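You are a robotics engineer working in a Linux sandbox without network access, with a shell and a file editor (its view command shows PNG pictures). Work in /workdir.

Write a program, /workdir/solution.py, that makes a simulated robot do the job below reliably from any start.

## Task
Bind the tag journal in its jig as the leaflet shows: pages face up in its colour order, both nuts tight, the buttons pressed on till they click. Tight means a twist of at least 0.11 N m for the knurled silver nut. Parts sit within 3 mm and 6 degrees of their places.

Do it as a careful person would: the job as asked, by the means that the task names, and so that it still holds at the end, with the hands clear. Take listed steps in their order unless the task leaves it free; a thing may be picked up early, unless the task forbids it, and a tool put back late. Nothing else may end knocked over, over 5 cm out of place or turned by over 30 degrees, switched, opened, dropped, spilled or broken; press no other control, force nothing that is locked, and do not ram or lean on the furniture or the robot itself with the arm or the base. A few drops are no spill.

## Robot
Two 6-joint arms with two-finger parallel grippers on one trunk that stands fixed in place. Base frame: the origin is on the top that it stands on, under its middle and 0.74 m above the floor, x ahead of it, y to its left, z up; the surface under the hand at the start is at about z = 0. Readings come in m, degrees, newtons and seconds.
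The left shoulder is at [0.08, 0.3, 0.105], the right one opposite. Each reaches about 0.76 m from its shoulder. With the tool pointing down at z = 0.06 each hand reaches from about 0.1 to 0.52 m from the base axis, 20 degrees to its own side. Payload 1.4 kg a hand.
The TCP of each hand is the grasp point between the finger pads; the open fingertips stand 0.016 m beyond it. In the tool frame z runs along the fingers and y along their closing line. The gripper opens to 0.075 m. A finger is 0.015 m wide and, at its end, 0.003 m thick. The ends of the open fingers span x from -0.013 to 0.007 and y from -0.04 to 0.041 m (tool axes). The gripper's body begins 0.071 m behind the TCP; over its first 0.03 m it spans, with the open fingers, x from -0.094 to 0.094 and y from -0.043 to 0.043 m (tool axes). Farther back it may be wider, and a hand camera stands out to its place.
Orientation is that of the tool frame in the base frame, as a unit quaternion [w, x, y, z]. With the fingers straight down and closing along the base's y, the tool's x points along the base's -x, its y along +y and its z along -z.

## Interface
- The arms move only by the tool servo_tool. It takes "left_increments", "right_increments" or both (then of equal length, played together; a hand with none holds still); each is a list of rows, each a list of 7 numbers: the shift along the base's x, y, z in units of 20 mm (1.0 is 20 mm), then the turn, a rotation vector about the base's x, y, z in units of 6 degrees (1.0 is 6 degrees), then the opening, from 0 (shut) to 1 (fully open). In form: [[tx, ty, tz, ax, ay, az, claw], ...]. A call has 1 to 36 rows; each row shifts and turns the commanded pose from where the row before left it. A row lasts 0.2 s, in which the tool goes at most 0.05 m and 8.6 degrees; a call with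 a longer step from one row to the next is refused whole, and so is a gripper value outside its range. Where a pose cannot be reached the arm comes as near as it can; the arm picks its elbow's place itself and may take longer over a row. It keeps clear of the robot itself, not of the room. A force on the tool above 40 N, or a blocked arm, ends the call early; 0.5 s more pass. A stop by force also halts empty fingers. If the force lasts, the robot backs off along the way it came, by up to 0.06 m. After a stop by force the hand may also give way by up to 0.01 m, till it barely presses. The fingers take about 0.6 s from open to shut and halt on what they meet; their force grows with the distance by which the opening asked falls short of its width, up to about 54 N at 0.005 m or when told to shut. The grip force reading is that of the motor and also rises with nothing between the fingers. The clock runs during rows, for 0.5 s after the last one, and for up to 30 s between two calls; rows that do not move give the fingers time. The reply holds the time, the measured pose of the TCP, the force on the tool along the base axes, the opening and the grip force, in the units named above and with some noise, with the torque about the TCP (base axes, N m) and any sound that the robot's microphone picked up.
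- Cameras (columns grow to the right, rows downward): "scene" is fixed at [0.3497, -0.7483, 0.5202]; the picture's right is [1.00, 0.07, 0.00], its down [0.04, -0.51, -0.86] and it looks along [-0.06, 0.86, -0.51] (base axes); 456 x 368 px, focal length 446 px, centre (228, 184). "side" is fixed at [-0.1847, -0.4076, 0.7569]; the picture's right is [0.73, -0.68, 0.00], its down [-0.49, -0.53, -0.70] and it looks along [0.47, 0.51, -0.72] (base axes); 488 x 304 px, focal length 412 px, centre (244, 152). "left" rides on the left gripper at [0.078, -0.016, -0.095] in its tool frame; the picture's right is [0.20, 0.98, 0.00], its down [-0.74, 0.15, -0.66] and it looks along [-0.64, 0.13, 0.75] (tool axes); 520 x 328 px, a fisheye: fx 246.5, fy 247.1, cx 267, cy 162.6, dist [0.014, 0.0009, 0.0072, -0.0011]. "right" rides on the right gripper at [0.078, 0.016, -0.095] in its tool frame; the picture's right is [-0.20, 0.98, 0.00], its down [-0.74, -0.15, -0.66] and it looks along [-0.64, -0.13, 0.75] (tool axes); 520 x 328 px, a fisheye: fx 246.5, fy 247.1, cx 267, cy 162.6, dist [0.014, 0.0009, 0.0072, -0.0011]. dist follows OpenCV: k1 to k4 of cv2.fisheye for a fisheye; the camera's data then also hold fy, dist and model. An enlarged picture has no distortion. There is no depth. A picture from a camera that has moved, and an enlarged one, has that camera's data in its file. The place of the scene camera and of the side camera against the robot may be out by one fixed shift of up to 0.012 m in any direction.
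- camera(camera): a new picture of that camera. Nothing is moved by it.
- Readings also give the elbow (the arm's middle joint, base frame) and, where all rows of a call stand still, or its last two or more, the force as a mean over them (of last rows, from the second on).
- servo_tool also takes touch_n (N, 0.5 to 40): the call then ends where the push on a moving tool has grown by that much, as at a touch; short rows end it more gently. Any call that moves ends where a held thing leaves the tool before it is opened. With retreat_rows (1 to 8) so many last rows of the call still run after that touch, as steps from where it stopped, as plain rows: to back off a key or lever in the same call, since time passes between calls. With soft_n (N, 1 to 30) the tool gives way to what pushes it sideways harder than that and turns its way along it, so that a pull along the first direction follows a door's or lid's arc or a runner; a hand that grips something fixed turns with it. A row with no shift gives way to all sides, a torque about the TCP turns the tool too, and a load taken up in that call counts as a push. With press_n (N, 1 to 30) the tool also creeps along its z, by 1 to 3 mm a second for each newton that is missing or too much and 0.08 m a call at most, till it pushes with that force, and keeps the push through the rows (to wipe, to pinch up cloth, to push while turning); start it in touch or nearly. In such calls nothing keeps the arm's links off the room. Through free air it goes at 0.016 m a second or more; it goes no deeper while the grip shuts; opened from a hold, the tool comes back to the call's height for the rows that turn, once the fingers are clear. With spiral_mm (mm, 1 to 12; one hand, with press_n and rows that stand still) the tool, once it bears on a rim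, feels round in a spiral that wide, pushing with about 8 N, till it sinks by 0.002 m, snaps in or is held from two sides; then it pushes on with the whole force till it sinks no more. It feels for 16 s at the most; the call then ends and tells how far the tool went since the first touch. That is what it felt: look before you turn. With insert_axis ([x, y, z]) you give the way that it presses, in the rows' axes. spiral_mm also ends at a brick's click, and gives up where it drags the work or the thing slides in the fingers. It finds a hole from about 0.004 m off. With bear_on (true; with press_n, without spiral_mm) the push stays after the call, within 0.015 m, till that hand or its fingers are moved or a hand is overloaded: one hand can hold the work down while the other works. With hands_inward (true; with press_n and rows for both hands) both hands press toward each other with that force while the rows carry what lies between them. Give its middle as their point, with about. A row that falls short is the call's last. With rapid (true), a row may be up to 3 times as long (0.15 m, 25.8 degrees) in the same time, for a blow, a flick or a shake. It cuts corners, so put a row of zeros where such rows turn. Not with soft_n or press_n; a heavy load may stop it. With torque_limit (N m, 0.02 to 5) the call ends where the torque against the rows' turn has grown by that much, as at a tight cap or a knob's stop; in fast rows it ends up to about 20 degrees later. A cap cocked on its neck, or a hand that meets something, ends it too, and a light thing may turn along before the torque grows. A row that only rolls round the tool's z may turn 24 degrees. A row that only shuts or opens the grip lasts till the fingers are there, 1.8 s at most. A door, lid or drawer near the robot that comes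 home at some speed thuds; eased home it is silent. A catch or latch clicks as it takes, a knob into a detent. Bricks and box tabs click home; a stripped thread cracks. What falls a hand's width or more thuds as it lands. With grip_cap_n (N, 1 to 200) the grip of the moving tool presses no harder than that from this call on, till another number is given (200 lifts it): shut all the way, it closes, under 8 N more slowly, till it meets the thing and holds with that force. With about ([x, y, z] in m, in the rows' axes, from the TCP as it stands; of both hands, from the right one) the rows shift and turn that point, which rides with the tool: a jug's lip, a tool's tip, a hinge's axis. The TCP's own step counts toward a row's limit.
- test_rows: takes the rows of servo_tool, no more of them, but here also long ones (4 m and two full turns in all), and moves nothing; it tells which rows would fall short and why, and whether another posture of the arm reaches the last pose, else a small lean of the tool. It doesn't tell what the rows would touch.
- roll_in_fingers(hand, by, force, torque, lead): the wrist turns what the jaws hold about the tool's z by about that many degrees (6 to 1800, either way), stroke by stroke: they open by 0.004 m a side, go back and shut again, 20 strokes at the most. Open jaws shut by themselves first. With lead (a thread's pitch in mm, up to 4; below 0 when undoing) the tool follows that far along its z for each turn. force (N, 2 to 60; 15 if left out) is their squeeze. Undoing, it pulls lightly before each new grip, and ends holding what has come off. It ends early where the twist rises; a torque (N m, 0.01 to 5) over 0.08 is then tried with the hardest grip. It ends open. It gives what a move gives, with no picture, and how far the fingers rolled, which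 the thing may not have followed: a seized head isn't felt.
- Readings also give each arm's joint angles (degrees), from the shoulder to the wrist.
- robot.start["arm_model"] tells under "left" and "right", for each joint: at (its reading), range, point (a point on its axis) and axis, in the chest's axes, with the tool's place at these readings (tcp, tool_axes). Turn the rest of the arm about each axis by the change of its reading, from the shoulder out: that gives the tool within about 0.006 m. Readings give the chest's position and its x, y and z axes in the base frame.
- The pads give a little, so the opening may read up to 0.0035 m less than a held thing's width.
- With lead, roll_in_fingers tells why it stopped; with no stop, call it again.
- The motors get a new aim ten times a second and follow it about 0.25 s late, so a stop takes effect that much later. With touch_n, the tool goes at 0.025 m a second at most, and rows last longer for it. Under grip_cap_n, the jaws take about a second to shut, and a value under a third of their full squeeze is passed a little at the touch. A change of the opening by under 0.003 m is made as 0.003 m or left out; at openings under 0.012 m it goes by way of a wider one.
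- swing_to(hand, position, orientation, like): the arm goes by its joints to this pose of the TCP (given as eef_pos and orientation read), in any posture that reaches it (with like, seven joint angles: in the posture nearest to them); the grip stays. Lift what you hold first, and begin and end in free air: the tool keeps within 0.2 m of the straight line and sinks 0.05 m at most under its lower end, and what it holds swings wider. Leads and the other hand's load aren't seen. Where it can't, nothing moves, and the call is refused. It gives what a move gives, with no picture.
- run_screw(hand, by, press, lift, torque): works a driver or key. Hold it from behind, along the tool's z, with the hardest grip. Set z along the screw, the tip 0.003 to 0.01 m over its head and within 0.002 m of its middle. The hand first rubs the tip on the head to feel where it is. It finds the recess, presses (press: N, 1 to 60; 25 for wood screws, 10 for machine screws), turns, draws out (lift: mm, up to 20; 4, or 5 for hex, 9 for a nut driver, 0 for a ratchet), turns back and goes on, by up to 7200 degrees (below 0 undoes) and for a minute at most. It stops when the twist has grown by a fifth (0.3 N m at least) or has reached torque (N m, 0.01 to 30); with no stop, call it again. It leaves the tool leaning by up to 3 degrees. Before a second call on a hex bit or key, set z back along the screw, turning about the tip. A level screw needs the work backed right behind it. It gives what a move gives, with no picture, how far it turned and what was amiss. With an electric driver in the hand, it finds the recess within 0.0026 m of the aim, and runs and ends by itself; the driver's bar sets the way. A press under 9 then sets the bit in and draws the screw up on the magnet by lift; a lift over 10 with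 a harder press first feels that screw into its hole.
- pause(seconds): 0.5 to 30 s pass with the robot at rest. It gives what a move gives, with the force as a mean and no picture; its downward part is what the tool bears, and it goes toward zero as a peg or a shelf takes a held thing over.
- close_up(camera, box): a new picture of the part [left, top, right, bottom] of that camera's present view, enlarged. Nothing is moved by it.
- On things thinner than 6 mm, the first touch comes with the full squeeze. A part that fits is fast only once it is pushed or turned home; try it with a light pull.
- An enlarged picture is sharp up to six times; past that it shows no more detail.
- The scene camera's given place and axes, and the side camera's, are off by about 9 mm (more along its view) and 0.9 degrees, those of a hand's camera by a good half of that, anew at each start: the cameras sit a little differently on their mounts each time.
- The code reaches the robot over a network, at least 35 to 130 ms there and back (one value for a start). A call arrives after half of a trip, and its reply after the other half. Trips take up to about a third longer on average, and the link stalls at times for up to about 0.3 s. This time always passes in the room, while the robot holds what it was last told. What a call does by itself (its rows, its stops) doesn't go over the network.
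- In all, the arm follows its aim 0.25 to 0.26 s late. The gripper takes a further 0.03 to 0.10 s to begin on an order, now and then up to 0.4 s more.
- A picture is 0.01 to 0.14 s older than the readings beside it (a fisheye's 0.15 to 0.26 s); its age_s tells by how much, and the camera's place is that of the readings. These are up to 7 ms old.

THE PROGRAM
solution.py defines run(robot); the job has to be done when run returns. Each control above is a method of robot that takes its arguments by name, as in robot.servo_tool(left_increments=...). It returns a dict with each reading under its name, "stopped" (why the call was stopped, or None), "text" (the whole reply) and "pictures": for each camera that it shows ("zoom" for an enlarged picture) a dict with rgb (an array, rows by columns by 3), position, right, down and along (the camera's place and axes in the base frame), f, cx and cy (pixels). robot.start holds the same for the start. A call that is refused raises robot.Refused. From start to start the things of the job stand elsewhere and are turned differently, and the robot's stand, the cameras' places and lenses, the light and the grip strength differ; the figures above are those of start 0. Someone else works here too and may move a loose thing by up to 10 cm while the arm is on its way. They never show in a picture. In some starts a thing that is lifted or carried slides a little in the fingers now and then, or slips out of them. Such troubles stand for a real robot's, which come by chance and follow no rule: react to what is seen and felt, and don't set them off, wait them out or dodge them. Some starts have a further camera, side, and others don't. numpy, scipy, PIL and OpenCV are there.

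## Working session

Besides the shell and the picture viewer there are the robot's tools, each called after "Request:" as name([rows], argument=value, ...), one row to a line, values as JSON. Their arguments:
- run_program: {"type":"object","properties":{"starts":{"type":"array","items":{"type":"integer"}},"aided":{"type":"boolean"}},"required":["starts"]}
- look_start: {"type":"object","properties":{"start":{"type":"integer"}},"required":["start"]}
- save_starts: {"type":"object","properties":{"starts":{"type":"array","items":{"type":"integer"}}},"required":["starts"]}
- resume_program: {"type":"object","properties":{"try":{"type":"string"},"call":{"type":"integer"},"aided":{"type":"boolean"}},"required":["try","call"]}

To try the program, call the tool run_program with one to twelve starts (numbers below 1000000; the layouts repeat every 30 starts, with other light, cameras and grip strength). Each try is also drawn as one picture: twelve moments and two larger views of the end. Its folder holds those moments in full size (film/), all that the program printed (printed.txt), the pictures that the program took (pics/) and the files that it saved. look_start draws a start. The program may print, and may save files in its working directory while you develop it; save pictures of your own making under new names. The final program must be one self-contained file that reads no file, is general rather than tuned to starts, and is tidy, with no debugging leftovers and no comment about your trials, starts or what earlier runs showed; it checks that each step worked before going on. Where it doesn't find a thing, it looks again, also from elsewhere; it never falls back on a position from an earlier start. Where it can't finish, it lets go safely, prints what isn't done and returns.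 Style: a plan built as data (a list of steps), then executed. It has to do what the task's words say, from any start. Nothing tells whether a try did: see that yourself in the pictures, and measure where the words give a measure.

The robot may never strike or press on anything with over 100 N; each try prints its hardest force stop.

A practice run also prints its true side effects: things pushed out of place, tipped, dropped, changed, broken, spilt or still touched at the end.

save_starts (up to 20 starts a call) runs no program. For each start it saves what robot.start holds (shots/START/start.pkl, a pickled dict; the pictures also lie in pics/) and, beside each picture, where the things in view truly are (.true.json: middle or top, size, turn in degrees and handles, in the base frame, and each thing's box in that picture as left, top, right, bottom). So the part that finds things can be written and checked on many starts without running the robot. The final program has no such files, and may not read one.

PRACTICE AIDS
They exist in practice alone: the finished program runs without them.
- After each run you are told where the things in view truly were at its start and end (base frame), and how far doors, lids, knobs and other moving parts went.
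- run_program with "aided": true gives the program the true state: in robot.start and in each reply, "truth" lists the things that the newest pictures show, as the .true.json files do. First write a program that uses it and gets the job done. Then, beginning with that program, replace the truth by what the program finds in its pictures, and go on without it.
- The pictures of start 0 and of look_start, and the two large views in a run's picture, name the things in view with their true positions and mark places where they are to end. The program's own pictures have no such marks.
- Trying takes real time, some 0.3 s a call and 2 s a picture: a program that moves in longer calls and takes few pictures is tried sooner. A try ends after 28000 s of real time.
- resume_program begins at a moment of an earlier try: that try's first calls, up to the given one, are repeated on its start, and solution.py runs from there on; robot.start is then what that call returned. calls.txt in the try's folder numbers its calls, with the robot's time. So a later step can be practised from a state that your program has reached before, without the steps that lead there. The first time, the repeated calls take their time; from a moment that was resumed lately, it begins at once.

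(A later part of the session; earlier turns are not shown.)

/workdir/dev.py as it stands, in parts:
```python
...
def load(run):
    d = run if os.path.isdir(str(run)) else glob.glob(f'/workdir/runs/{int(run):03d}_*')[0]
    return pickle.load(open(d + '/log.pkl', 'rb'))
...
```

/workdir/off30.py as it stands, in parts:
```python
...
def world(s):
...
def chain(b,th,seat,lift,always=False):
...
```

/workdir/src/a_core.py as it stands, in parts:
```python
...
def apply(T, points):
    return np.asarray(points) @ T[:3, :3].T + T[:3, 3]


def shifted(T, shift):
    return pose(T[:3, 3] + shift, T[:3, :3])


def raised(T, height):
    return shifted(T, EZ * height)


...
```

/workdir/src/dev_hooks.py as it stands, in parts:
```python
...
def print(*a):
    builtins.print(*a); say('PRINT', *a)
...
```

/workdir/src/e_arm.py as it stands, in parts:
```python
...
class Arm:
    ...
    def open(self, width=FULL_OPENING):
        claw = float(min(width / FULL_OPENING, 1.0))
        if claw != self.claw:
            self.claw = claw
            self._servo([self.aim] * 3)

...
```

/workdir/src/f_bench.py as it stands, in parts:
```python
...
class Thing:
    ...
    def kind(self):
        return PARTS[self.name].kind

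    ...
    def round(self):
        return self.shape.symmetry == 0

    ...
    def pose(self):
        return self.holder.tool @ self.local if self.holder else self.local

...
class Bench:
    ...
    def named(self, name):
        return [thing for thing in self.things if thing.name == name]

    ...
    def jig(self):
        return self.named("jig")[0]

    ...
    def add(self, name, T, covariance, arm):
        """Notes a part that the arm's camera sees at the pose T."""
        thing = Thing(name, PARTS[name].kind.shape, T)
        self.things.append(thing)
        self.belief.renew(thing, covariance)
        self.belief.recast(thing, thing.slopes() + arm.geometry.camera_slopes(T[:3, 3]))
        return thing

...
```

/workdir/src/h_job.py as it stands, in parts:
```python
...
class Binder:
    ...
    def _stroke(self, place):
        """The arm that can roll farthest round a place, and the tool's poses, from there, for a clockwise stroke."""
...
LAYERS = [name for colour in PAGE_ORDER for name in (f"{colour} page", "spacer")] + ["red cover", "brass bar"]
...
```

View /workdir/pics/m.png

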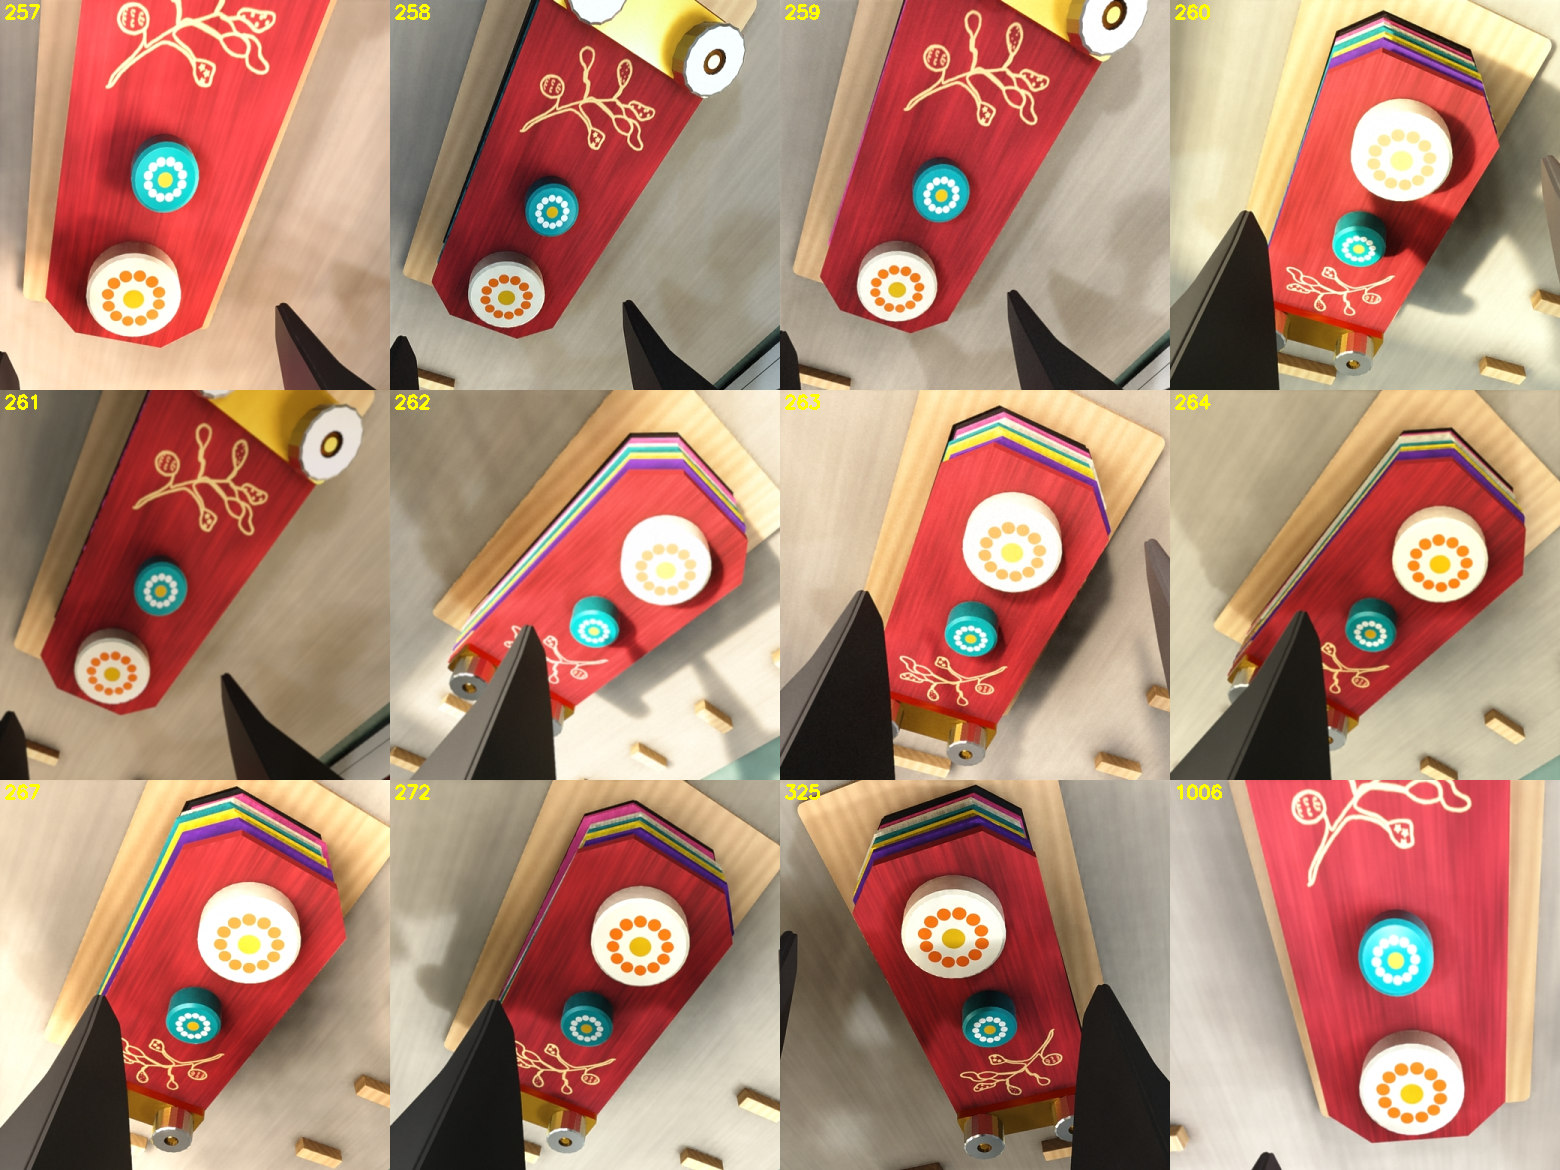

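```bash
cd /workdir && awk '/STEP thread the teal page/{f=1} /STATE .*teal page/{f=0} f' runs/044_start1006/trace.txt | grep -v "wide" | cut -c1-185 | head -75
```

```text
[296] STEP thread the teal page on the posts
[296]  WAY teal page [325.1  99.1  19.5] [ 0.1  0.1 57.0] right cost 61 z [ -0.3  19.4 -53.6] x [ 0.0 -0.9] op 74 
[297]    servo r 32 tool [331.2 157.8  90.7] lag [ 1.4 -0.2  0.9] F [2 2 1] Mz 0.07 op 66.2 0.1
[298]    servo r 3 tool [330.5 157.8  89.9] lag [ 0.0 -0.1 -0.3] F [3 5 2] Mz 0.0 op 74.4 0.1
[300]    obs r teal page True q100 sh0.52 chi3 [-0.9 -0.7  0.5  0.0 -0.1  0.1] at [324.3 152.4  16.9] L T[13,-4,1] y-90 t0
[301]    servo r 11 tool [324.7 147.6  44.7] lag [ 0.6 -1.1  1.3] F [-1 -1  1] Mz -0.01 op 74.4 0.0
[302]    obs r teal page True q93 sh0.75 chi2 [ 0.4 -0.4 -0.4  0.2  0.1  0.0] at [324.3 152.4  16.8] L T[13,-4,1] y-90 t0
[303]    servo r 9 tool [323.9 147.2  31.9] lag [-0.5 -1.4 -0.3] F [1 1 2] Mz 0.01 op 74.4 0.0
[304]    obs r teal page True q90 sh0.79 chi4 [ 0.7 -0.3 -0.0  0.1  0.0 -0.1] at [324.5 152.4  16.8] L T[13,-4,1] y-90 t0
[305]    servo r 5 tool [324.8 148.6  30.1] lag [ 0.2  0.0 -0.0] F [-5 -8 -2] Mz 0.0 op 74.4 0.0
[306]    servo r 5 25 tool [324.4 149.6  30.0] lag [-0.3  1.0 -0.1] F [-1 -2 -1] Mz 0.02 op 55.5 21.7
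[307]    servo r 7 tool [324.4 150.9  57.4] lag [ 0.1  1.4 -0.5] F [-5 -8 -2] Mz -0.01 op 55.5 21.5
[308]    obs r teal page True q90/92/93 sh0.78 chi23/7/1 [-1.5  1.1  4.4  0.3 -0.3  1.7] at [-0.7  1.3  9.8]  T[14,-4,1] y-88 t1
[308] PRINT thread the teal page on the posts: the teal page sits awkwardly in the fingers
[309]    servo l 7 tool [270.7 458.8 125.3] lag [-0.0 -0.5  0.1] F [0 0 0] Mz 0.0 op 75.1 0.0
[310]    servo r 17 tool [229.2 147.4  45.0] lag [-2.2 -0.5 -0.9] F [2 4 1] Mz 0.04 op 55.5 21.6
[311]    obs r teal page True q81/82/82 sh0.79 chi0/0/0 [-0.1 -0.1  0.1  0.0  0.1  0.0] at [-0.7  1.3  9.7]  T[13,-3,1] y-90 t1
[312]    servo r 5 tool [230.0 147.8  31.4] lag [-1.3 -0.2 -0.1] F [1 2 1] Mz 0.06 op 55.5 21.1
[313]    servo r 7 tool [230.6 148.5  27.6] lag [-0.7  0.4  1.1] F [0 0 2] Mz 0.03 op 55.5 21.4
[314]    servo r 3 tool [230.6 147.8  26.0] lag [-0.4 -0.5 -1.0] F [-1 -3  0] Mz 0.02 op 66.6 0.0
[315]    servo r 6 tool [231.3 148.7  47.7] lag [ 0.6  1.0 -3.3] F [ 0  0 -2] Mz 0.05 op 66.6 0.0
[316]    obs r teal page True q93 sh0.75 chi1 [-0.1 -0.0 -1.3  0.1  0.2  0.0] at [229.2 152.1  17.1] L T[14,-3,0] y-90 t0
[317]    servo r 10 tool [231.2 148.9 100.8] lag [0.1 0.2 1.3] F [-1 -3  0] Mz 0.04 op 66.6 0.0
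[317]  WAY teal page [230.0  98.6  19.5] [ 0.0 -0.0 57.0] right cost 35 z [ -0.2   9.9 -56.1] x [ 0.0 -1.0] op 74 
[318]    servo r 10 tool [230.1 154.8  86.4] lag [-0.6 -0.1 -1.0] F [1 2 0] Mz 0.02 op 66.6 0.1
[319]    servo r 3 tool [230.2 154.8  86.5] lag [-0.2 -0.1 -0.4] F [ 0 -1 -1] Mz 0.02 op 73.6 0.0
[321]    obs r teal page True q99 sh0.61 chi1 [ 0.5  0.1  0.2 -0.1  0.0 -0.0] at [229.8 152.1  17.1] L T[13,-3,0] y-90 t0
[322]    servo r 10 tool [229.3 149.3  43.0] lag [-0.5 -1.6 -0.8] F [3 7 1] Mz -0.02 op 73.6 0.0
[323]    obs r teal page True q98 sh0.72 chi1 [ 0.3  0.1  0.6  0.2  0.0 -0.0] at [229.9 152.1  17.2] L T[13,-3,0] y-90 t0
[324]    servo r 8 tool [229.8 150.6  31.9] lag [-0.1 -0.3 -0.8] F [3 9 1] Mz 0.0 op 73.6 0.2
[325]    obs r teal page True q94 sh0.74 chi7 [ 1.0 -0.6  0.1  0.1  0.0 -0.1] at [230.1 152.0  17.2] L T[13,-2,0] y-90 t0
[326]    servo r 4 tool [230.6 150.6  31.5] lag [0.4 0.0 0.8] F [2 6 1] Mz -0.02 op 73.6 0.3
[327]    servo r 5 25 tool [230.5 152.8  32.7] lag [0.2 2.2 1.7] F [ 0 -1  0] Mz -0.01 op 55.5 21.4
[328]    servo r 7 tool [231.2 154.0  59.5] lag [ 0.4  1.1 -1.3] F [-1 -4 -3] Mz -0.03 op 55.5 21.0
[329]    obs r teal page True q89/89/89 sh0.71 chi7/2/1 [-1.0  1.9  2.5  0.3 -0.3  1.3] at [ 1.2  1.4 13.2]  T[13,-3,1] y-89 t1
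[330]    servo r 33 tool [ 340.0 -214.4   91.3] lag [-0.5 -0.2  1.4] F [1 0 1] Mz -0.01 op 55.5 21.2
[331]    obs r teal page True q94 sh0.33 chi0 [-0.0 -0.2  0.2  0.0  0.1 -0.1] at [ 1.3  1.4 13.1]  T[9,-4,1] y-90 t0
[331]    obs r jig True q100 sh0.12 chi0 [-0.2 -0.0 -0.0  0.0  0.0  0.0] at [ 338.3 -163.0   12.7] L 
[331]    obs r posts True q93 sh0.41 chi1 [ 0.4 -0.2  0.0 -0.0  0.0 -0.1] at [ 338.6 -163.1   12.7]  
[332]    servo r 11 tool [ 339.5 -163.9   85.8] lag [-0.4  0.3  0.9] F [-4 -3 -2] Mz 0.09 op 55.5 21.3
[333]    obs r teal page True q97 sh0.52 chi0 [-0.0 -0.1  0.1 -0.1 -0.1  0.1] at [ 1.3  1.4 13.1]  T[10,-4,1] y-90 t0
[333]    obs r jig True q98 sh0.14 chi0 [-0.0  0.2  0.1  0.0  0.0  0.1] at [ 338.3 -163.0   12.7] L 
[333]    obs r posts None
[334]    servo r 7 tool [ 339.3 -163.2   82.3] lag [-0.7  1.0  1.5] F [ 1 -1  2] Mz 0.01 op 55.5 21.5
[335]    obs r teal page True q97 sh0.52 chi0 [-0.0 -0.1  0.1 -0.0 -0.0  0.0] at [ 1.4  1.4 13.0]  T[9,-4,1] y-90 t0
[335]    obs r jig True q98 sh0.15 chi0 [-0.1  0.0  0.0  0.0  0.0  0.1] at [ 338.3 -163.0   12.7] L 
[335]    obs r posts None
[336]    servo r 5 tool [ 339.9 -163.7   78.2] lag [-0.1  0.5 -0.4] F [2 1 2] Mz 0.04 op 55.5 20.8
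[337]    obs r teal page True q98 sh0.51 chi0 [-0.0 -0.0  0.1  0.0  0.0  0.0] at [ 1.4  1.4 13.0]  T[10,-4,0] y-90 t0
[337]    obs r jig True q99 sh0.15 chi0 [ 0.1 -0.1 -0.1 -0.0 -0.0  0.0] at [ 338.3 -163.0   12.7] L 
[337]    obs r posts None
[338]    servo r 5 tool [ 339.9 -164.5   76.6] lag [-0.1 -0.4  0.6] F [1 1 1] Mz 0.04 op 55.5 21.2
[339]    servo r 5 tool [ 340.0 -163.7   74.1] lag [-0.1  0.2  0.6] F [1 0 2] Mz 0.05 op 55.5 20.8
[340]    servo r 5 tool [ 340.0 -163.8   72.1] lag [-0.1  0.4  1.1] F [1 0 2] Mz 0.01 op 55.5 21.1
[340]  SINKS teal page True from [-0.1  0.4  2.8] to [-0.0  0.3 -3.6]
[341]    servo r 3 tool [ 339.5 -164.4   65.6] lag [-0.5 -0.3  5.4] F [ 2  1 14] Mz 0.07 op 55.5 21.1
[342]    servo r 4 tool [ 340.0 -163.8   70.5] lag [ 0.0  0.3 -0.1] F [-4 -2 -2] Mz 0.04 op 55.5 21.0
[343]    servo r 3 tool [ 339.7 -164.7   61.1] lag [-0.3 -0.6  0.9] F [-3 -1  0] Mz 0.0 op 55.5 21.2
[344]    servo r 6 tool [ 339.9 -164.3   48.4] lag [-0.1 -0.2  1.2] F [0 0 2] Mz 0.0 op 55.5 20.8
[345]    servo r 3 tool [ 339.7 -164.3   47.4] lag [-0.3 -0.2  0.2] F [3 1 1] Mz 0.04 op 66.6 0.1
[346]    servo r 7 tool [ 341.0 -164.0   72.4] lag [ 1.3  0.2 -0.0] F [-3 -1 -2] Mz -0.01 op 66.6 0.1
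[347]    obs r teal page True q100 sh0.50 chi0 [-0.2 -0.1 -0.5 -0.3  0.0 -0.1] at [ 338.5 -163.2   28.9]  T[9,-4,0] y-90 t0
[347]  SEATED teal page [-0.1 -0.0 -0.3 -0.3  0.0 -0.1]
```

```bash
cd /workdir && awk '/STEP thread the brass bar/{f=1} /STATE .*brass/{f=0} f' runs/044_start272/trace.txt | grep -v "wide" | cut -c1-150 | awk 'NR<60 || NR>100' | head -130
```

```text
[459] STEP thread the brass bar on the posts
[459]  WAY brass bar [ 233.0 -231.8   19.4] [-0.0 -0.1 57.0] right cost 23 z [ -0.0   5.0 -56.8] x [ 0.0 -1.0] op 74 
[460]    servo r 17 tool [ 231.2 -233.9   90.4] lag [-2.0 -1.9  1.7] F [0 1 2] Mz -0.03 op 66.6 0.1
[461]    servo r 3 tool [ 231.2 -234.2   90.0] lag [-1.0 -1.2  0.5] F [0 2 2] Mz -0.02 op 73.6 0.1
[463]    obs r brass bar True q99 sh1.00 chi1 [-0.1  0.2 -0.5  0.1  0.1  0.0] at [ 233.0 -231.8   17.3] L T[0,2,0] y-90 t0
[464]    servo r 10 tool [ 232.8 -232.9   45.8] lag [-0.1 -0.9  0.2] F [2 1 1] Mz -0.05 op 73.6 0.0
[465]    obs r brass bar True q97 sh1.00 chi1 [ 0.1  0.4 -0.1  0.1 -0.0  0.1] at [ 233.0 -231.7   17.3] L T[0,2,0] y-90 t0
[466]    servo r 7 tool [ 233.2 -232.3   35.8] lag [ 0.2 -0.4  0.2] F [-2  0  0] Mz -0.02 op 73.6 0.0
[467]    obs r brass bar True q97 sh1.00 chi1 [-0.0 -0.1 -0.3  0.0  0.0  0.0] at [ 233.1 -231.7   17.2] L T[0,2,0] y-90 t0
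[468]    servo r 5 tool [ 233.9 -232.0   32.9] lag [ 0.8 -0.0 -0.6] F [0 0 2] Mz -0.03 op 73.6 0.1
[469]    servo r 5 25 tool [ 232.7 -231.6   32.1] lag [-0.8  0.3 -1.1] F [ 0 -1  0] Mz 0.01 op 55.4 22.3
[470]    servo r 7 tool [ 232.4 -230.5   58.8] lag [-0.2  1.1 -1.3] F [ 0  0 -3] Mz 0.04 op 55.4 22.8
[471]    obs r brass bar True q100 sh0.87 chi0 [-0.7  0.4  0.2 -0.2  0.0 -0.0] at [ 1.0  0.3 14.6]  T[1,1,0] y-90 t0
[472]    servo r 16 tool [347.7 -68.9  91.9] lag [ 0.2 -1.1  0.8] F [ 1 -1  1] Mz 0.07 op 55.4 22.7
[473]    obs r brass bar True q99 sh0.87 chi0 [-0.0  0.1 -0.0 -0.1 -0.0 -0.0] at [ 1.0  0.3 14.6]  T[2,0,0] y-90 t0
[473]    obs r jig True q100 sh0.08 chi0 [-0.5 -0.1 -0.1 -0.0  0.1  0.0] at [346.7 -17.6  12.6] L 
[473]    obs r posts True q88 sh0.35 chi2 [-0.0  1.5 -0.0  0.1 -0.0  0.1] at [346.7 -17.2  12.7]  
[474]    servo r 11 tool [345.8 -14.4  85.6] lag [-1.1  2.8 -0.3] F [-5 -6 -2] Mz 0.05 op 55.4 22.6
[475]    obs r brass bar True q100 sh0.87 chi0 [-0.0  0.0  0.0 -0.0  0.1  0.0] at [ 1.0  0.3 14.2]  T[1,1,0] y-90 t1
[475]    obs r jig True q99 sh0.16 chi0 [-0.0  0.0  0.0  0.0  0.0  0.0] at [346.7 -17.6  12.6] L 
[475]    obs r posts True q93 sh0.24 chi0 [ 0.1  0.3 -0.4  0.0  0.0  0.0] at [346.7 -17.2  12.6]  
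[476]    servo r 7 tool [346.4 -17.7  82.1] lag [-0.8 -0.3  0.3] F [-2 -3 -1] Mz 0.01 op 55.4 22.6
[477]    obs r brass bar True q99 sh0.87 chi0 [ 0.0 -0.0  0.0 -0.0 -0.0 -0.0] at [ 1.0  0.3 14.1]  T[1,1,-1] y-90 t1
[477]    obs r jig True q93 sh0.16 chi1 [ 0.2  0.0 -0.2 -0.0 -0.0  0.0] at [346.7 -17.6  12.6] L 
[477]    obs r posts None q80 sh0.11 chi [ 0.3 -0.1  0.1  0.0  0.0 -0.0] at [346.7 -17.1  12.6]  
[478]    servo r 5 tool [345.9 -17.7  80.3] lag [-1.2 -0.4  0.5] F [2 2 1] Mz 0.05 op 55.4 22.9
[479]    obs r brass bar True q99 sh0.87 chi0 [-0.0 -0.0  0.0 -0.0  0.0  0.0] at [ 1.0  0.4 14.1]  T[1,1,0] y-90 t1
[479]    obs r jig True q93 sh0.16 chi3 [ 0.4  0.2 -0.2  0.0 -0.1  0.0] at [346.7 -17.6  12.6] L 
[479]    obs r posts None
[480]    servo r 5 tool [347.0 -17.1  77.4] lag [-0.0  0.3 -0.2] F [ 0 -1 -1] Mz 0.0 op 55.4 22.5
[481]    servo r 5 tool [347.2 -17.5  74.5] lag [ 0.1  0.1 -0.6] F [3 4 1] Mz 0.0 op 55.4 23.0
[482]    servo r 5 tool [348.1 -18.4  71.8] lag [ 1.1 -0.9 -0.8] F [2 3 0] Mz -0.06 op 55.4 22.8
[482]  SINKS brass bar True from [-1.1 -0.3  3.4] to [ 1.0 -1.1 -5.0]
[483]    servo r 3 tool [349.1 -17.8  66.4] lag [ 2.0 -0.6  5.0] F [4 5 8] Mz 0.02 op 55.4 23.0
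[484]    servo r 4 tool [349.0 -18.3  71.8] lag [ 1.9 -1.0 -0.1] F [ 0  0 -1] Mz -0.02 op 55.4 23.0
[485]    servo r 3 tool [347.0 -17.4  66.3] lag [-0.0 -0.1  5.0] F [-1 -1  5] Mz -0.01 op 55.4 22.6
[486]    servo r 4 tool [347.6 -17.7  74.5] lag [ 0.5 -0.4  2.7] F [-5 -5 -2] Mz -0.03 op 55.4 22.5
[487]    servo r 3 tool [348.3 -18.3  66.2] lag [ 0.4 -1.1  4.9] F [2 3 9] Mz 0.0 op 55.4 23.4
[488]    servo r 4 tool [348.0 -16.8  71.6] lag [ 0.9  0.5 -0.2] F [-4 -4 -2] Mz 0.01 op 55.4 23.3
[489]    servo r 3 tool [347.8 -17.4  67.4] lag [ 1.5 -0.2  6.0] F [ 3  4 12] Mz 0.03 op 55.4 22.9
[490]    servo r 4 tool [348.1 -18.0  71.5] lag [ 0.9 -0.7 -0.3] F [-3 -3 -3] Mz -0.04 op 55.4 22.8
[491]    servo r 3 tool [346.4 -17.2  67.5] lag [-0.6 -0.6  6.2] F [ 2  2 12] Mz 0.03 op 55.4 22.9
[492]    servo r 4 tool [346.4 -16.5  71.8] lag [-0.7  0.7  0.1] F [-5 -5 -2] Mz 0.05 op 55.4 22.5
[493]    servo r 3 tool [347.1 -17.6  67.5] lag [0.0 0.4 6.2] F [ 3  5 14] Mz 0.12 op 55.4 22.5
[494]    servo r 4 tool [347.2 -16.9  70.6] lag [ 0.1  0.5 -1.2] F [-4 -3 -2] Mz -0.04 op 55.4 23.1
[495]    servo r 3 tool [347.2 -17.3  67.4] lag [-0.6 -0.7  6.1] F [ 3  4 13] Mz -0.03 op 55.4 22.3
[496]    servo r 4 tool [346.8 -16.6  72.1] lag [-0.3  0.7  0.3] F [-2 -2 -1] Mz 0.07 op 55.4 22.9
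[497]    servo r 3 tool [345.8 -17.2  67.5] lag [-0.6  0.8  6.2] F [ 4  4 13] Mz 0.05 op 55.4 22.6
[498]    servo r 4 tool [346.8 -17.5  72.1] lag [-0.3 -0.2  0.3] F [-1 -1  0] Mz -0.04 op 55.4 23.3
[499]    servo r 3 tool [346.4 -17.9  67.1] lag [-1.4  0.1  5.8] F [ 3  4 12] Mz -0.04 op 55.4 23.1
[500]    servo r 4 tool [347.3 -17.7  71.4] lag [ 0.2 -0.4 -0.5] F [-1 -1 -1] Mz 0.02 op 55.4 23.2
[501]    servo r 3 tool [346.1 -17.5  67.5] lag [-0.3 -0.9  6.1] F [ 4  4 13] Mz 0.07 op 55.4 22.9
[502]    servo r 4 tool [347.1 -17.8  72.0] lag [-0.0 -0.5  0.2] F [-3 -3 -2] Mz -0.02 op 55.4 22.7
[503]    servo r 3 tool [348.7 -18.1  66.0] lag [ 1.6 -0.9  4.6] F [-1  0  7] Mz -0.03 op 55.4 22.7
[504]    servo r 4 tool [347.3 -17.3  72.4] lag [0.2 0.0 0.6] F [-3 -3 -3] Mz -0.04 op 55.4 22.4
[505]    servo r 3 tool [347.9 -17.9  66.3] lag [ 0.8 -0.6  4.9] F [2 4 9] Mz 0.0 op 55.4 22.8
[506]    servo r 4 tool [347.6 -17.0  72.6] lag [0.5 0.3 0.8] F [-5 -5 -2] Mz 0.07 op 55.4 22.9
[507]    servo r 3 tool [347.8 -17.5  67.1] lag [-0.6 -0.2  5.8] F [ 0  1 12] Mz 0.03 op 55.4 23.1
[508]    servo r 4 tool [347.3 -16.6  69.8] lag [ 0.2  0.8 -2.0] F [1 1 1] Mz -0.01 op 55.4 22.3
[549]    servo r 7 tool [150.6   2.0  41.0] lag [ 0.2 -0.2 -2.6] F [ 0  0 -3] Mz 0.01 op 66.5 0.2
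[550]    obs r brass bar True q96 sh1.00 chi5 [ 0.2  0.1 -3.5 -0.2  1.1  0.4] at [149.4  -1.1   0.2] L T[1,2,0] y-31 t0
[551]    servo r 11 tool [151.7   1.8  97.7] lag [ 0.9 -0.1 -0.5] F [ 0  1 -2] Mz 0.0 op 66.5 0.0
[552]  TEST True 18 every row is in reach
[552]  WAY brass bar [149.4  -1.1   2.2] [ 0.0 -0.0 57.0] right cost 23 z [ -4.3   2.5 -56.8] x [ 0.9 -0.5] op 74 
[553]    servo r 8 tool [151.1  -0.4  73.8] lag [1.5 0.7 3.0] F [0 0 2] Mz 0.0 op 66.5 0.0
[554]    servo r 3 tool [151.6  -1.0  72.7] lag [ 1.3 -0.2  0.4] F [0 1 1] Mz -0.02 op 73.5 0.0
[556]    obs r brass bar True q100 sh1.00 chi1 [-0.2  0.1 -0.2  0.1  0.3 -0.0] at [149.3  -0.8   0.2] L T[1,2,0] y-31 t0
[557]    servo r 10 tool [150.1  -0.9  29.2] lag [ 0.6 -0.0  1.4] F [-1  0  2] Mz -0.09 op 73.5 0.1
[558]    obs r brass bar True q96 sh1.00 chi1 [ 0.1 -0.0 -0.2  0.1  0.2  0.0] at [149.4  -0.9   0.1] L T[1,2,0] y-31 t0
[559]    servo r 8 tool [150.2  -1.6  18.2] lag [ 0.5 -0.6  0.6] F [-1  3  8] Mz 0.01 op 73.4 0.1
[560]    obs r brass bar True q97 sh1.00 chi3 [ 0.3 -0.1 -0.4  0.1  0.2 -0.0] at [149.6  -0.9   0.0] L T[0,2,0] y-31 t0
[561]    servo r 5 tool [149.8  -1.5  17.6] lag [-0.0 -0.4  2.2] F [-1 -1 12] Mz -0.05 op 73.5 0.0
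[562]    servo r 4 tool [149.8  -1.5  17.6] lag [-0.0 -0.4  2.2] F [-1 -1 12] Mz -0.01 op 73.5 0.1
[563]    servo r 5 25 tool [150.0  -1.7  17.6] lag [ 0.2 -0.4  1.0] F [-1  0 13] Mz -0.03 op 55.4 20.8
[564]    servo r 7 tool [149.5   0.4  38.6] lag [-0.6  2.1 -6.9] F [ 0  0 -3] Mz -0.04 op 55.4 21.1
[565]    obs r brass bar True q95 sh0.87 chi1 [-0.5 -0.7 -0.3 -0.1 -0.2  0.1] at [ 0.9  0.4 17.7]  T[1,3,-1] y-31 t0
[566]    servo r 22 tool [345.7 -67.5  93.6] lag [-2.1  0.7 -0.6] F [0 0 2] Mz 0.03 op 55.4 21.2
[567]    obs r brass bar True q99 sh0.87 chi0 [ 0.0  0.2 -0.3  0.1  0.1  0.0] at [ 0.8  0.4 17.9]  T[1,1,-1] y-90 t1
[567]    obs r jig True q100 sh0.08 chi0 [-0.0 -0.0 -0.0 -0.0  0.0  0.0] at [346.8 -17.5  12.7] L 
[567]    obs r posts True q86 sh0.33 chi3 [-0.8  0.7 -0.3  0.0 -0.0  0.2] at [346.2 -17.3  12.6]  
[568]    servo r 11 tool [347.0 -16.2  88.9] lag [ 0.5  1.7 -0.4] F [-5 -5 -2] Mz -0.01 op 55.4 21.3
[569]    obs r brass bar True q100 sh0.87 chi0 [ 0.0  0.1 -0.1 -0.0 -0.0 -0.0] at [ 0.7  0.4 17.8]  T[2,1,0] y-90 t0
[569]    obs r jig True q93 sh0.16 chi0 [-0.3  0.1  0.1  0.0  0.0  0.0] at [346.8 -17.5  12.6] L 
[569]    obs r posts True q82 sh0.16 chi1 [-0.3  0.4 -0.3 -0.0 -0.0  0.1] at [346.1 -17.2  12.6]  
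[570]    servo r 6 tool [346.6 -18.3  83.9] lag [ 0.1 -0.4 -1.4] F [4 4 1] Mz 0.02 op 55.4 21.2
[571]    obs r brass bar True q97 sh0.87 chi0 [-0.0  0.0 -0.0 -0.1 -0.1 -0.0] at [ 0.7  0.4 17.8]  T[1,1,-1] y-90 t0
[571]    obs r jig True q93 sh0.15 chi4 [ 0.6  0.2 -0.3  0.0 -0.1 -0.0] at [346.8 -17.5  12.6] L 
[571]    obs r posts None
[572]    servo r 4 tool [346.1 -18.6  82.6] lag [-0.4 -0.6 -0.9] F [4 4 1] Mz 0.05 op 55.4 21.7
[573]    obs r brass bar True q98 sh0.87 chi0 [ 0.0  0.0 -0.0 -0.1 -0.0 -0.0] at [ 0.7  0.4 17.9]  T[0,2,-1] y-90 t0
[573]    obs r jig True q97 sh0.16 chi4 [ 0.5  0.2 -0.2  0.0 -0.1 -0.0] at [346.8 -17.5  12.6] L 
[573]    obs r posts None
[574]    servo r 5 tool [346.5 -17.9  79.8] lag [ 0.2  0.1 -0.9] F [ 2  1 -1] Mz 0.03 op 55.4 21.2
[575]    servo r 5 tool [346.1 -17.9  78.1] lag [-0.1  0.1 -0.1] F [5 4 1] Mz 0.03 op 55.4 20.8
[576]    servo r 5 tool [346.1 -18.2  75.2] lag [-0.3 -0.1 -0.5] F [5 5 1] Mz 0.0 op 55.4 20.9
[576]  SINKS brass bar True from [-0.5 -0.7  2.1] to [-0.3 -0.2 -5.5]
[577]    servo r 3 tool [346.2 -18.3  67.3] lag [-0.2 -0.4  2.1] F [5 5 5] Mz -0.01 op 55.4 20.8
[578]    servo r 4 tool [347.0 -18.4  70.3] lag [ 0.7 -0.4  1.1] F [-4 -4 -2] Mz 0.04 op 55.4 21.5
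[579]    servo r 3 tool [346.9 -18.4  70.4] lag [ 0.6 -0.4  1.2] F [0 0 0] Mz 0.0 op 66.4 0.1
[580]    servo r 7 tool [348.1 -18.4  95.6] lag [ 1.1 -0.1  0.1] F [ 1  1 -1] Mz 0.04 op 66.4 0.1
[581]    obs r brass bar True q100 sh0.57 chi1 [ 0.9  0.2 -0.4 -0.3  0.2 -0.1] at [346.6 -17.1  49.4]  T[1,2,0] y-90 t1
[581]  SEATED brass bar [ 0.6  0.0 -0.3 -0.3  0.2 -0.1]
```

```bash
cd /workdir && ls shots | sort -n | tr '\n' ' '; echo; python - <<'E'
import pickle,glob,json,numpy as np,collections
seen={}
for d in glob.glob('shots/*'):
    s=int(d.split('/')[1])
    if s%30 in seen: continue
    T={}
    for f in glob.glob(d+'/pics/*.true.json'):
        j=json.load(open(f))
        for t in (j if isinstance(j,list) else j.get('things',j)):
            T.setdefault(t['name'],set()).add(tuple(np.round(t.get('centre',t.get('middle',[0,0,0])),3)))
    seen[s%30]=T
c=collections.Counter()
for k in sorted(seen):
    T=seen[k]
    b=[v for n,v in T.items() if 'back cover' in n]
    print(k,[ [float(x) for x in list(v)[0][:2]] for v in b], {n.split()[-2]:[[float(x) for x in p[:2]] for p in v] for n,v in T.items() if 'button' in n or 'nut' in n})
E
cat off30.py | head -60
```

```text
0 1 2 3 4 5 6 7 8 9 10 11 12 13 14 15 16 17 18 19 20 21 22 23 24 25 26 27 28 29 
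0 [] {'silver': [[0.11, 0.001], [0.065, -0.1]]}
1 [] {'silver': [[0.254, -0.571], [0.177, -0.56]]}
2 [] {'silver': [[0.164, -0.076], [0.132, -0.256]]}
3 [] {'silver': [[0.109, -0.183], [0.165, -0.077]]}
4 [] {'silver': [[0.284, -0.422], [0.219, -0.362]]}
5 [] {'silver': [[0.194, -0.262], [0.267, -0.135]]}
6 [] {'silver': [[0.286, -0.251], [0.156, 0.065]]}
7 [] {'silver': [[0.173, -0.16], [0.12, 0.095]]}
8 [] {'silver': [[0.218, -0.368], [0.286, -0.125]]}
9 [] {'silver': [[0.299, -0.267], [0.148, 0.034]]}
10 [] {'silver': [[0.256, -0.456], [0.272, -0.406]]}
11 [] {'silver': [[0.251, -0.49], [0.168, -0.044]]}
12 [] {'silver': [[0.257, -0.19], [0.146, -0.164]]}
13 [] {'silver': [[0.164, 0.104], [0.295, -0.315]]}
14 [] {'silver': [[0.273, -0.244], [0.119, -0.124]]}
15 [] {'silver': [[0.203, -0.139], [0.292, -0.334]]}
16 [] {'cream': [[0.361, -0.492]], 'teal': [[0.399, -0.587]]}
17 [] {'silver': [[0.188, -0.404]], 'cream': [[0.418, -0.451]]}
18 [] {'silver': [[0.204, -0.244], [0.205, -0.04]]}
19 [] {'silver': [[0.196, -0.24], [0.14, -0.22]]}
20 [] {'silver': [[0.226, -0.511], [0.164, -0.502]]}
21 [] {'silver': [[0.215, -0.255], [0.137, -0.082]]}
22 [] {'silver': [[0.274, -0.396], [0.119, -0.095]]}
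23 [] {'silver': [[0.167, -0.301], [0.171, -0.12]]}
24 [] {'silver': [[0.288, -0.377], [0.169, -0.196]]}
25 [] {'silver': [[0.1, 0.088], [0.234, -0.037]]}
26 [] {'silver': [[0.214, -0.177], [0.118, -0.038]]}
27 [] {'silver': [[0.163, -0.219], [0.189, -0.337]]}
28 [] {'silver': [[0.287, -0.302], [0.282, -0.544]]}
29 [] {'silver': [[0.108, -0.116], [0.272, -0.143]]}
# offline: planner on the true layouts
from lib import *
import time, types
NAMES={'black tag page':'black page','pink tag page':'pink page','cream tag page':'cream page','teal tag page':'teal page','yellow tag page':'yellow page','purple tag page':'purple page','red front cover':'red cover','brown spacer strip':'spacer','brass binding bar':'brass bar','knurled silver nut':'nut','large cream button':'cream button','small teal button':'teal button'}
REL={'black page':[(0,0)],'teal page':[(.095,0)],'purple page':[(.19,0)],'yellow page':[(.095,-.15)],'cream page':[(.19,-.15)],'pink page':[(.095,-.49)],'red cover':[(.19,-.49)],'spacer':[(-.01,-.115-.056*k) for k in range(6)],'brass bar':[(-.01,-.475)]}
def world(s):
    b=Binder(types.SimpleNamespace(start=start_of(s))); B=b.bench; T=true_things(s)
    bl=np.array([t for t in T if t['name']=='black tag page'][0]['centre'])
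    B.things.append(Thing('jig',FRAME,flat_pose(bl[0]+.105,bl[1]-.263,.013,np.pi/2)))
    for n,ps in REL.items():
        for x,y in ps:
            k=PARTS[n].kind; th=Thing(n,k.shape,flat_pose(bl[0]+x,bl[1]+y+(.0535 if k.shape.symmetry==1 else 0),.017,np.pi/2)); th.levelled=True; B.things.append(th)
            B.stands.append((TAG_STANDS if k.shape.symmetry==1 else STRIP_STAND,th.pose))
    for t in T:
        n=NAMES[t['name']]; k=PARTS[n].kind
        if k.shape.symmetry==0: B.things.append(Thing(n,k.shape,pose(t['centre'],turn(EY*t['tilt']*DEG*np.sign(t['centre'][0]-.3)))@pose(-k.shape.middle)))
    return b
def chain(b,th,seat,lift,always=False):
    out=[]
    for k in range(4):
        r=b.planner._easiest(th,seat,lift)
        if not r.arm: out.append(f'!!{th.name}{(th.middle*1000).round()}'); break
        if always or r.cost>30 or r.arm._room(r.start)<.034 or r.rest is not None: out.append(f"{th.name[:8]}:{r.arm.side[0]}{r.cost:.0f}/{slant(r.start):.0f}/op{r.opening*1000:.0f}/room{r.arm._room(r.start)*1000:.0f}")
        if r.rest is None: break
        arm=r.arm; arm.span=np.ptp(th.corners@r.start[:3,1]); th.local=inverse(r.start)@th.pose; th.holder=arm; arm.held=th
        T=next((T for rest in [r.rest]+b.planner.rests(th) if (T:=b.planner.letting_go(arm,rest)) is not None),None)
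        g=th.local; th.holder=arm.held=None
        if T is None: out.append('!!nowhere'); break
        t=tilt(th.kind,T[:3,2]); out[-1]+=f'>({T[0,3]:.2f},{T[1,3]:.2f})s{slant(T@inverse(g)):.0f}t{t:.0f}'
        floor=r.rest[2,3]; th.local=T
        if t<55:
            th.local=nudged(T,np.r_[0,0,0,righting(T[:3,2])])
            if th.pose[2,2]<0: th.local=th.local@swung(th.shape.middle,EY*np.pi)
        th.local=raised(th.local,floor-th.corners[:,2].min())
    return out
if __name__=='__main__':
  for s in map(int,sys.argv[1:]):
    b=world(s); B=b.bench; jig=B.jig; out=[]; t0=time.time(); pile=0
    def do(th,seat,lift):
        out.extend(chain(b,th,seat,lift)); th.local=seat; th.fitted=True
    for n in LAYERS:
        th=min([t for t in B.named(n) if t.loose],key=lambda t:-t.pose[1,3]); do(th,raised(jig.pose,pile+.003),.06-pile); th.local=raised(jig.pose,pile); pile+=th.kind.height
    for th,y in zip(B.named('nut'),(.018,-.018)): do(th,jig.pose@pose((0,y,.044)),.02)
    for n in STUD_X:
        for th in B.named(n): do(th,jig.pose@pose((STUD_X[n]*MM,0,.037)),.02)
    print(s,f'{time.time()-t0:.0f}s',*out)
```

```bash
cd /workdir && cat > off72.py <<'E'
from off30 import *
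import collections
c=collections.Counter()
for s in range(30):
    bl=[t for t in true_things(s) if t['name']=='black tag page'][0]
    c[(round(bl['centre'][0]+.105,3),round(bl['centre'][1]-.315,3),round(bl['yaw']))]+=1
for k in sorted(c): print(k,c[k])
E
python off72.py
```

```text
(0.298, -0.07, -90) 1
(0.298, 0.03, -90) 1
(0.348, -0.22, -90) 3
(0.348, -0.12, -90) 6
(0.348, -0.07, -90) 2
(0.348, -0.02, -90) 10
(0.348, 0.03, -90) 2
(0.348, 0.08, -90) 5
```

```bash
cd /workdir && cat > off73.py <<'E'
from off30 import *
def moved(x,y):
    b=world(19); B=b.bench; d=np.array([x-.348,y+.02,0])
    B.things=[t for t in B.things if not t.round]
    for t in B.things: t.local=shifted(t.local,d)
    B.stands=[(s,shifted(T,d)) for s,T in B.stands]
    return b
for x,y in [tuple(map(float,a.split(','))) for a in sys.argv[1:]]:
    b=moved(x,y); B=b.bench; jig=B.jig; out=[]; t0=time.time(); pile=0
    for n in LAYERS:
        th=min([t for t in B.named(n) if t.loose],key=lambda t:-t.pose[1,3]); seat=raised(jig.pose,pile+.003)
        out.extend(chain(b,th,seat,.06-pile)); th.fitted=True; th.local=raised(jig.pose,pile); pile+=th.kind.height
    st=[]
    for yy in (.018,-.018):
        try: a,s=b._stroke(apply(jig.pose,(0,yy,.043))); st.append(f'{a.side[0]}{len(s)}')
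        except Trouble as e: st.append('!!')
    print((x,y),f'{time.time()-t0:.0f}s',*[o.split('/op')[0]+('>' if '>' in o else '') for o in out],st,flush=True)
E
(timeout 550 python off73.py .348,-.17 .348,.13 .348,-.27 .298,-.12 .298,.08 > /tmp/a.txt 2>&1 & timeout 550 python off73.py .298,-.22 .398,-.02 .398,-.12 .398,.08 .248,-.02 > /tmp/b.txt 2>&1; wait); cat /tmp/a.txt /tmp/b.txt
```

```text
(0.348, -0.17) 3s black pa:r57/20 cream pa:r54/20 teal pag:l63/20 purple p:l63/20 ['r27', 'r27']
(0.348, 0.13) 1s red cove:l39/10 ['l27', 'l27']
(0.348, -0.27) 2s teal pag:r37/10 purple p:r82/30 ['r27', 'r27']
(0.298, -0.12) 1s black pa:l38/5 cream pa:l38/10 teal pag:l37/5 purple p:l37/5 spacer:r6/0 brass ba:r11/0 ['r27', 'r27']
(0.298, 0.08) 2s black pa:l50/10 spacer:l8/0 spacer:l5/0 teal pag:l38/5 red cove:l36/10 ['l27', 'l27']
(0.298, -0.22) 2s teal pag:r43/15 spacer:r5/0 purple p:l71/25 spacer:r9/0 ['r27', 'r27']
(0.398, -0.02) 3s black pa:l34/5 pink pag:r47/15 cream pa:l38/5 teal pag:l33/5 yellow p:l33/5 spacer:l31/5 purple p:l38/5 spacer:l37/10 red cove:r52/15 brass ba:r48/15 ['l27', 'l27']
(0.398, -0.12) 4s black pa:l64/20 cream pa:l67/20 teal pag:l64/20 yellow p:r54/20 purple p:l68/20 ['r27', 'r27']
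(0.398, 0.08) 2s pink pag:l41/10 red cove:r86/30 ['l27', 'l27']
(0.248, -0.02) 7s black pa:l185/20> spacer:l54/10 spacer:l6/0 spacer:l6/0 spacer:l6/0 brass ba:r1/0> ['l27', 'l27']
```

```bash
cd /workdir && cat src/[a-h]_*.py > solution.py && cp solution.py old/clean_045.py && python -c "import ast;ast.parse(open('solution.py').read())" && awk 'length>120' solution.py | wc -l && grep -nE "open\(['\"]|pickle|truth|DEV|print\(" solution.py
```

```text
0
2085:                print(f"{step.title}: {trouble}")
2110:    print("Not done: " + "; ".join(step.title for step in undone) if undone else "The journal is bound.")
```

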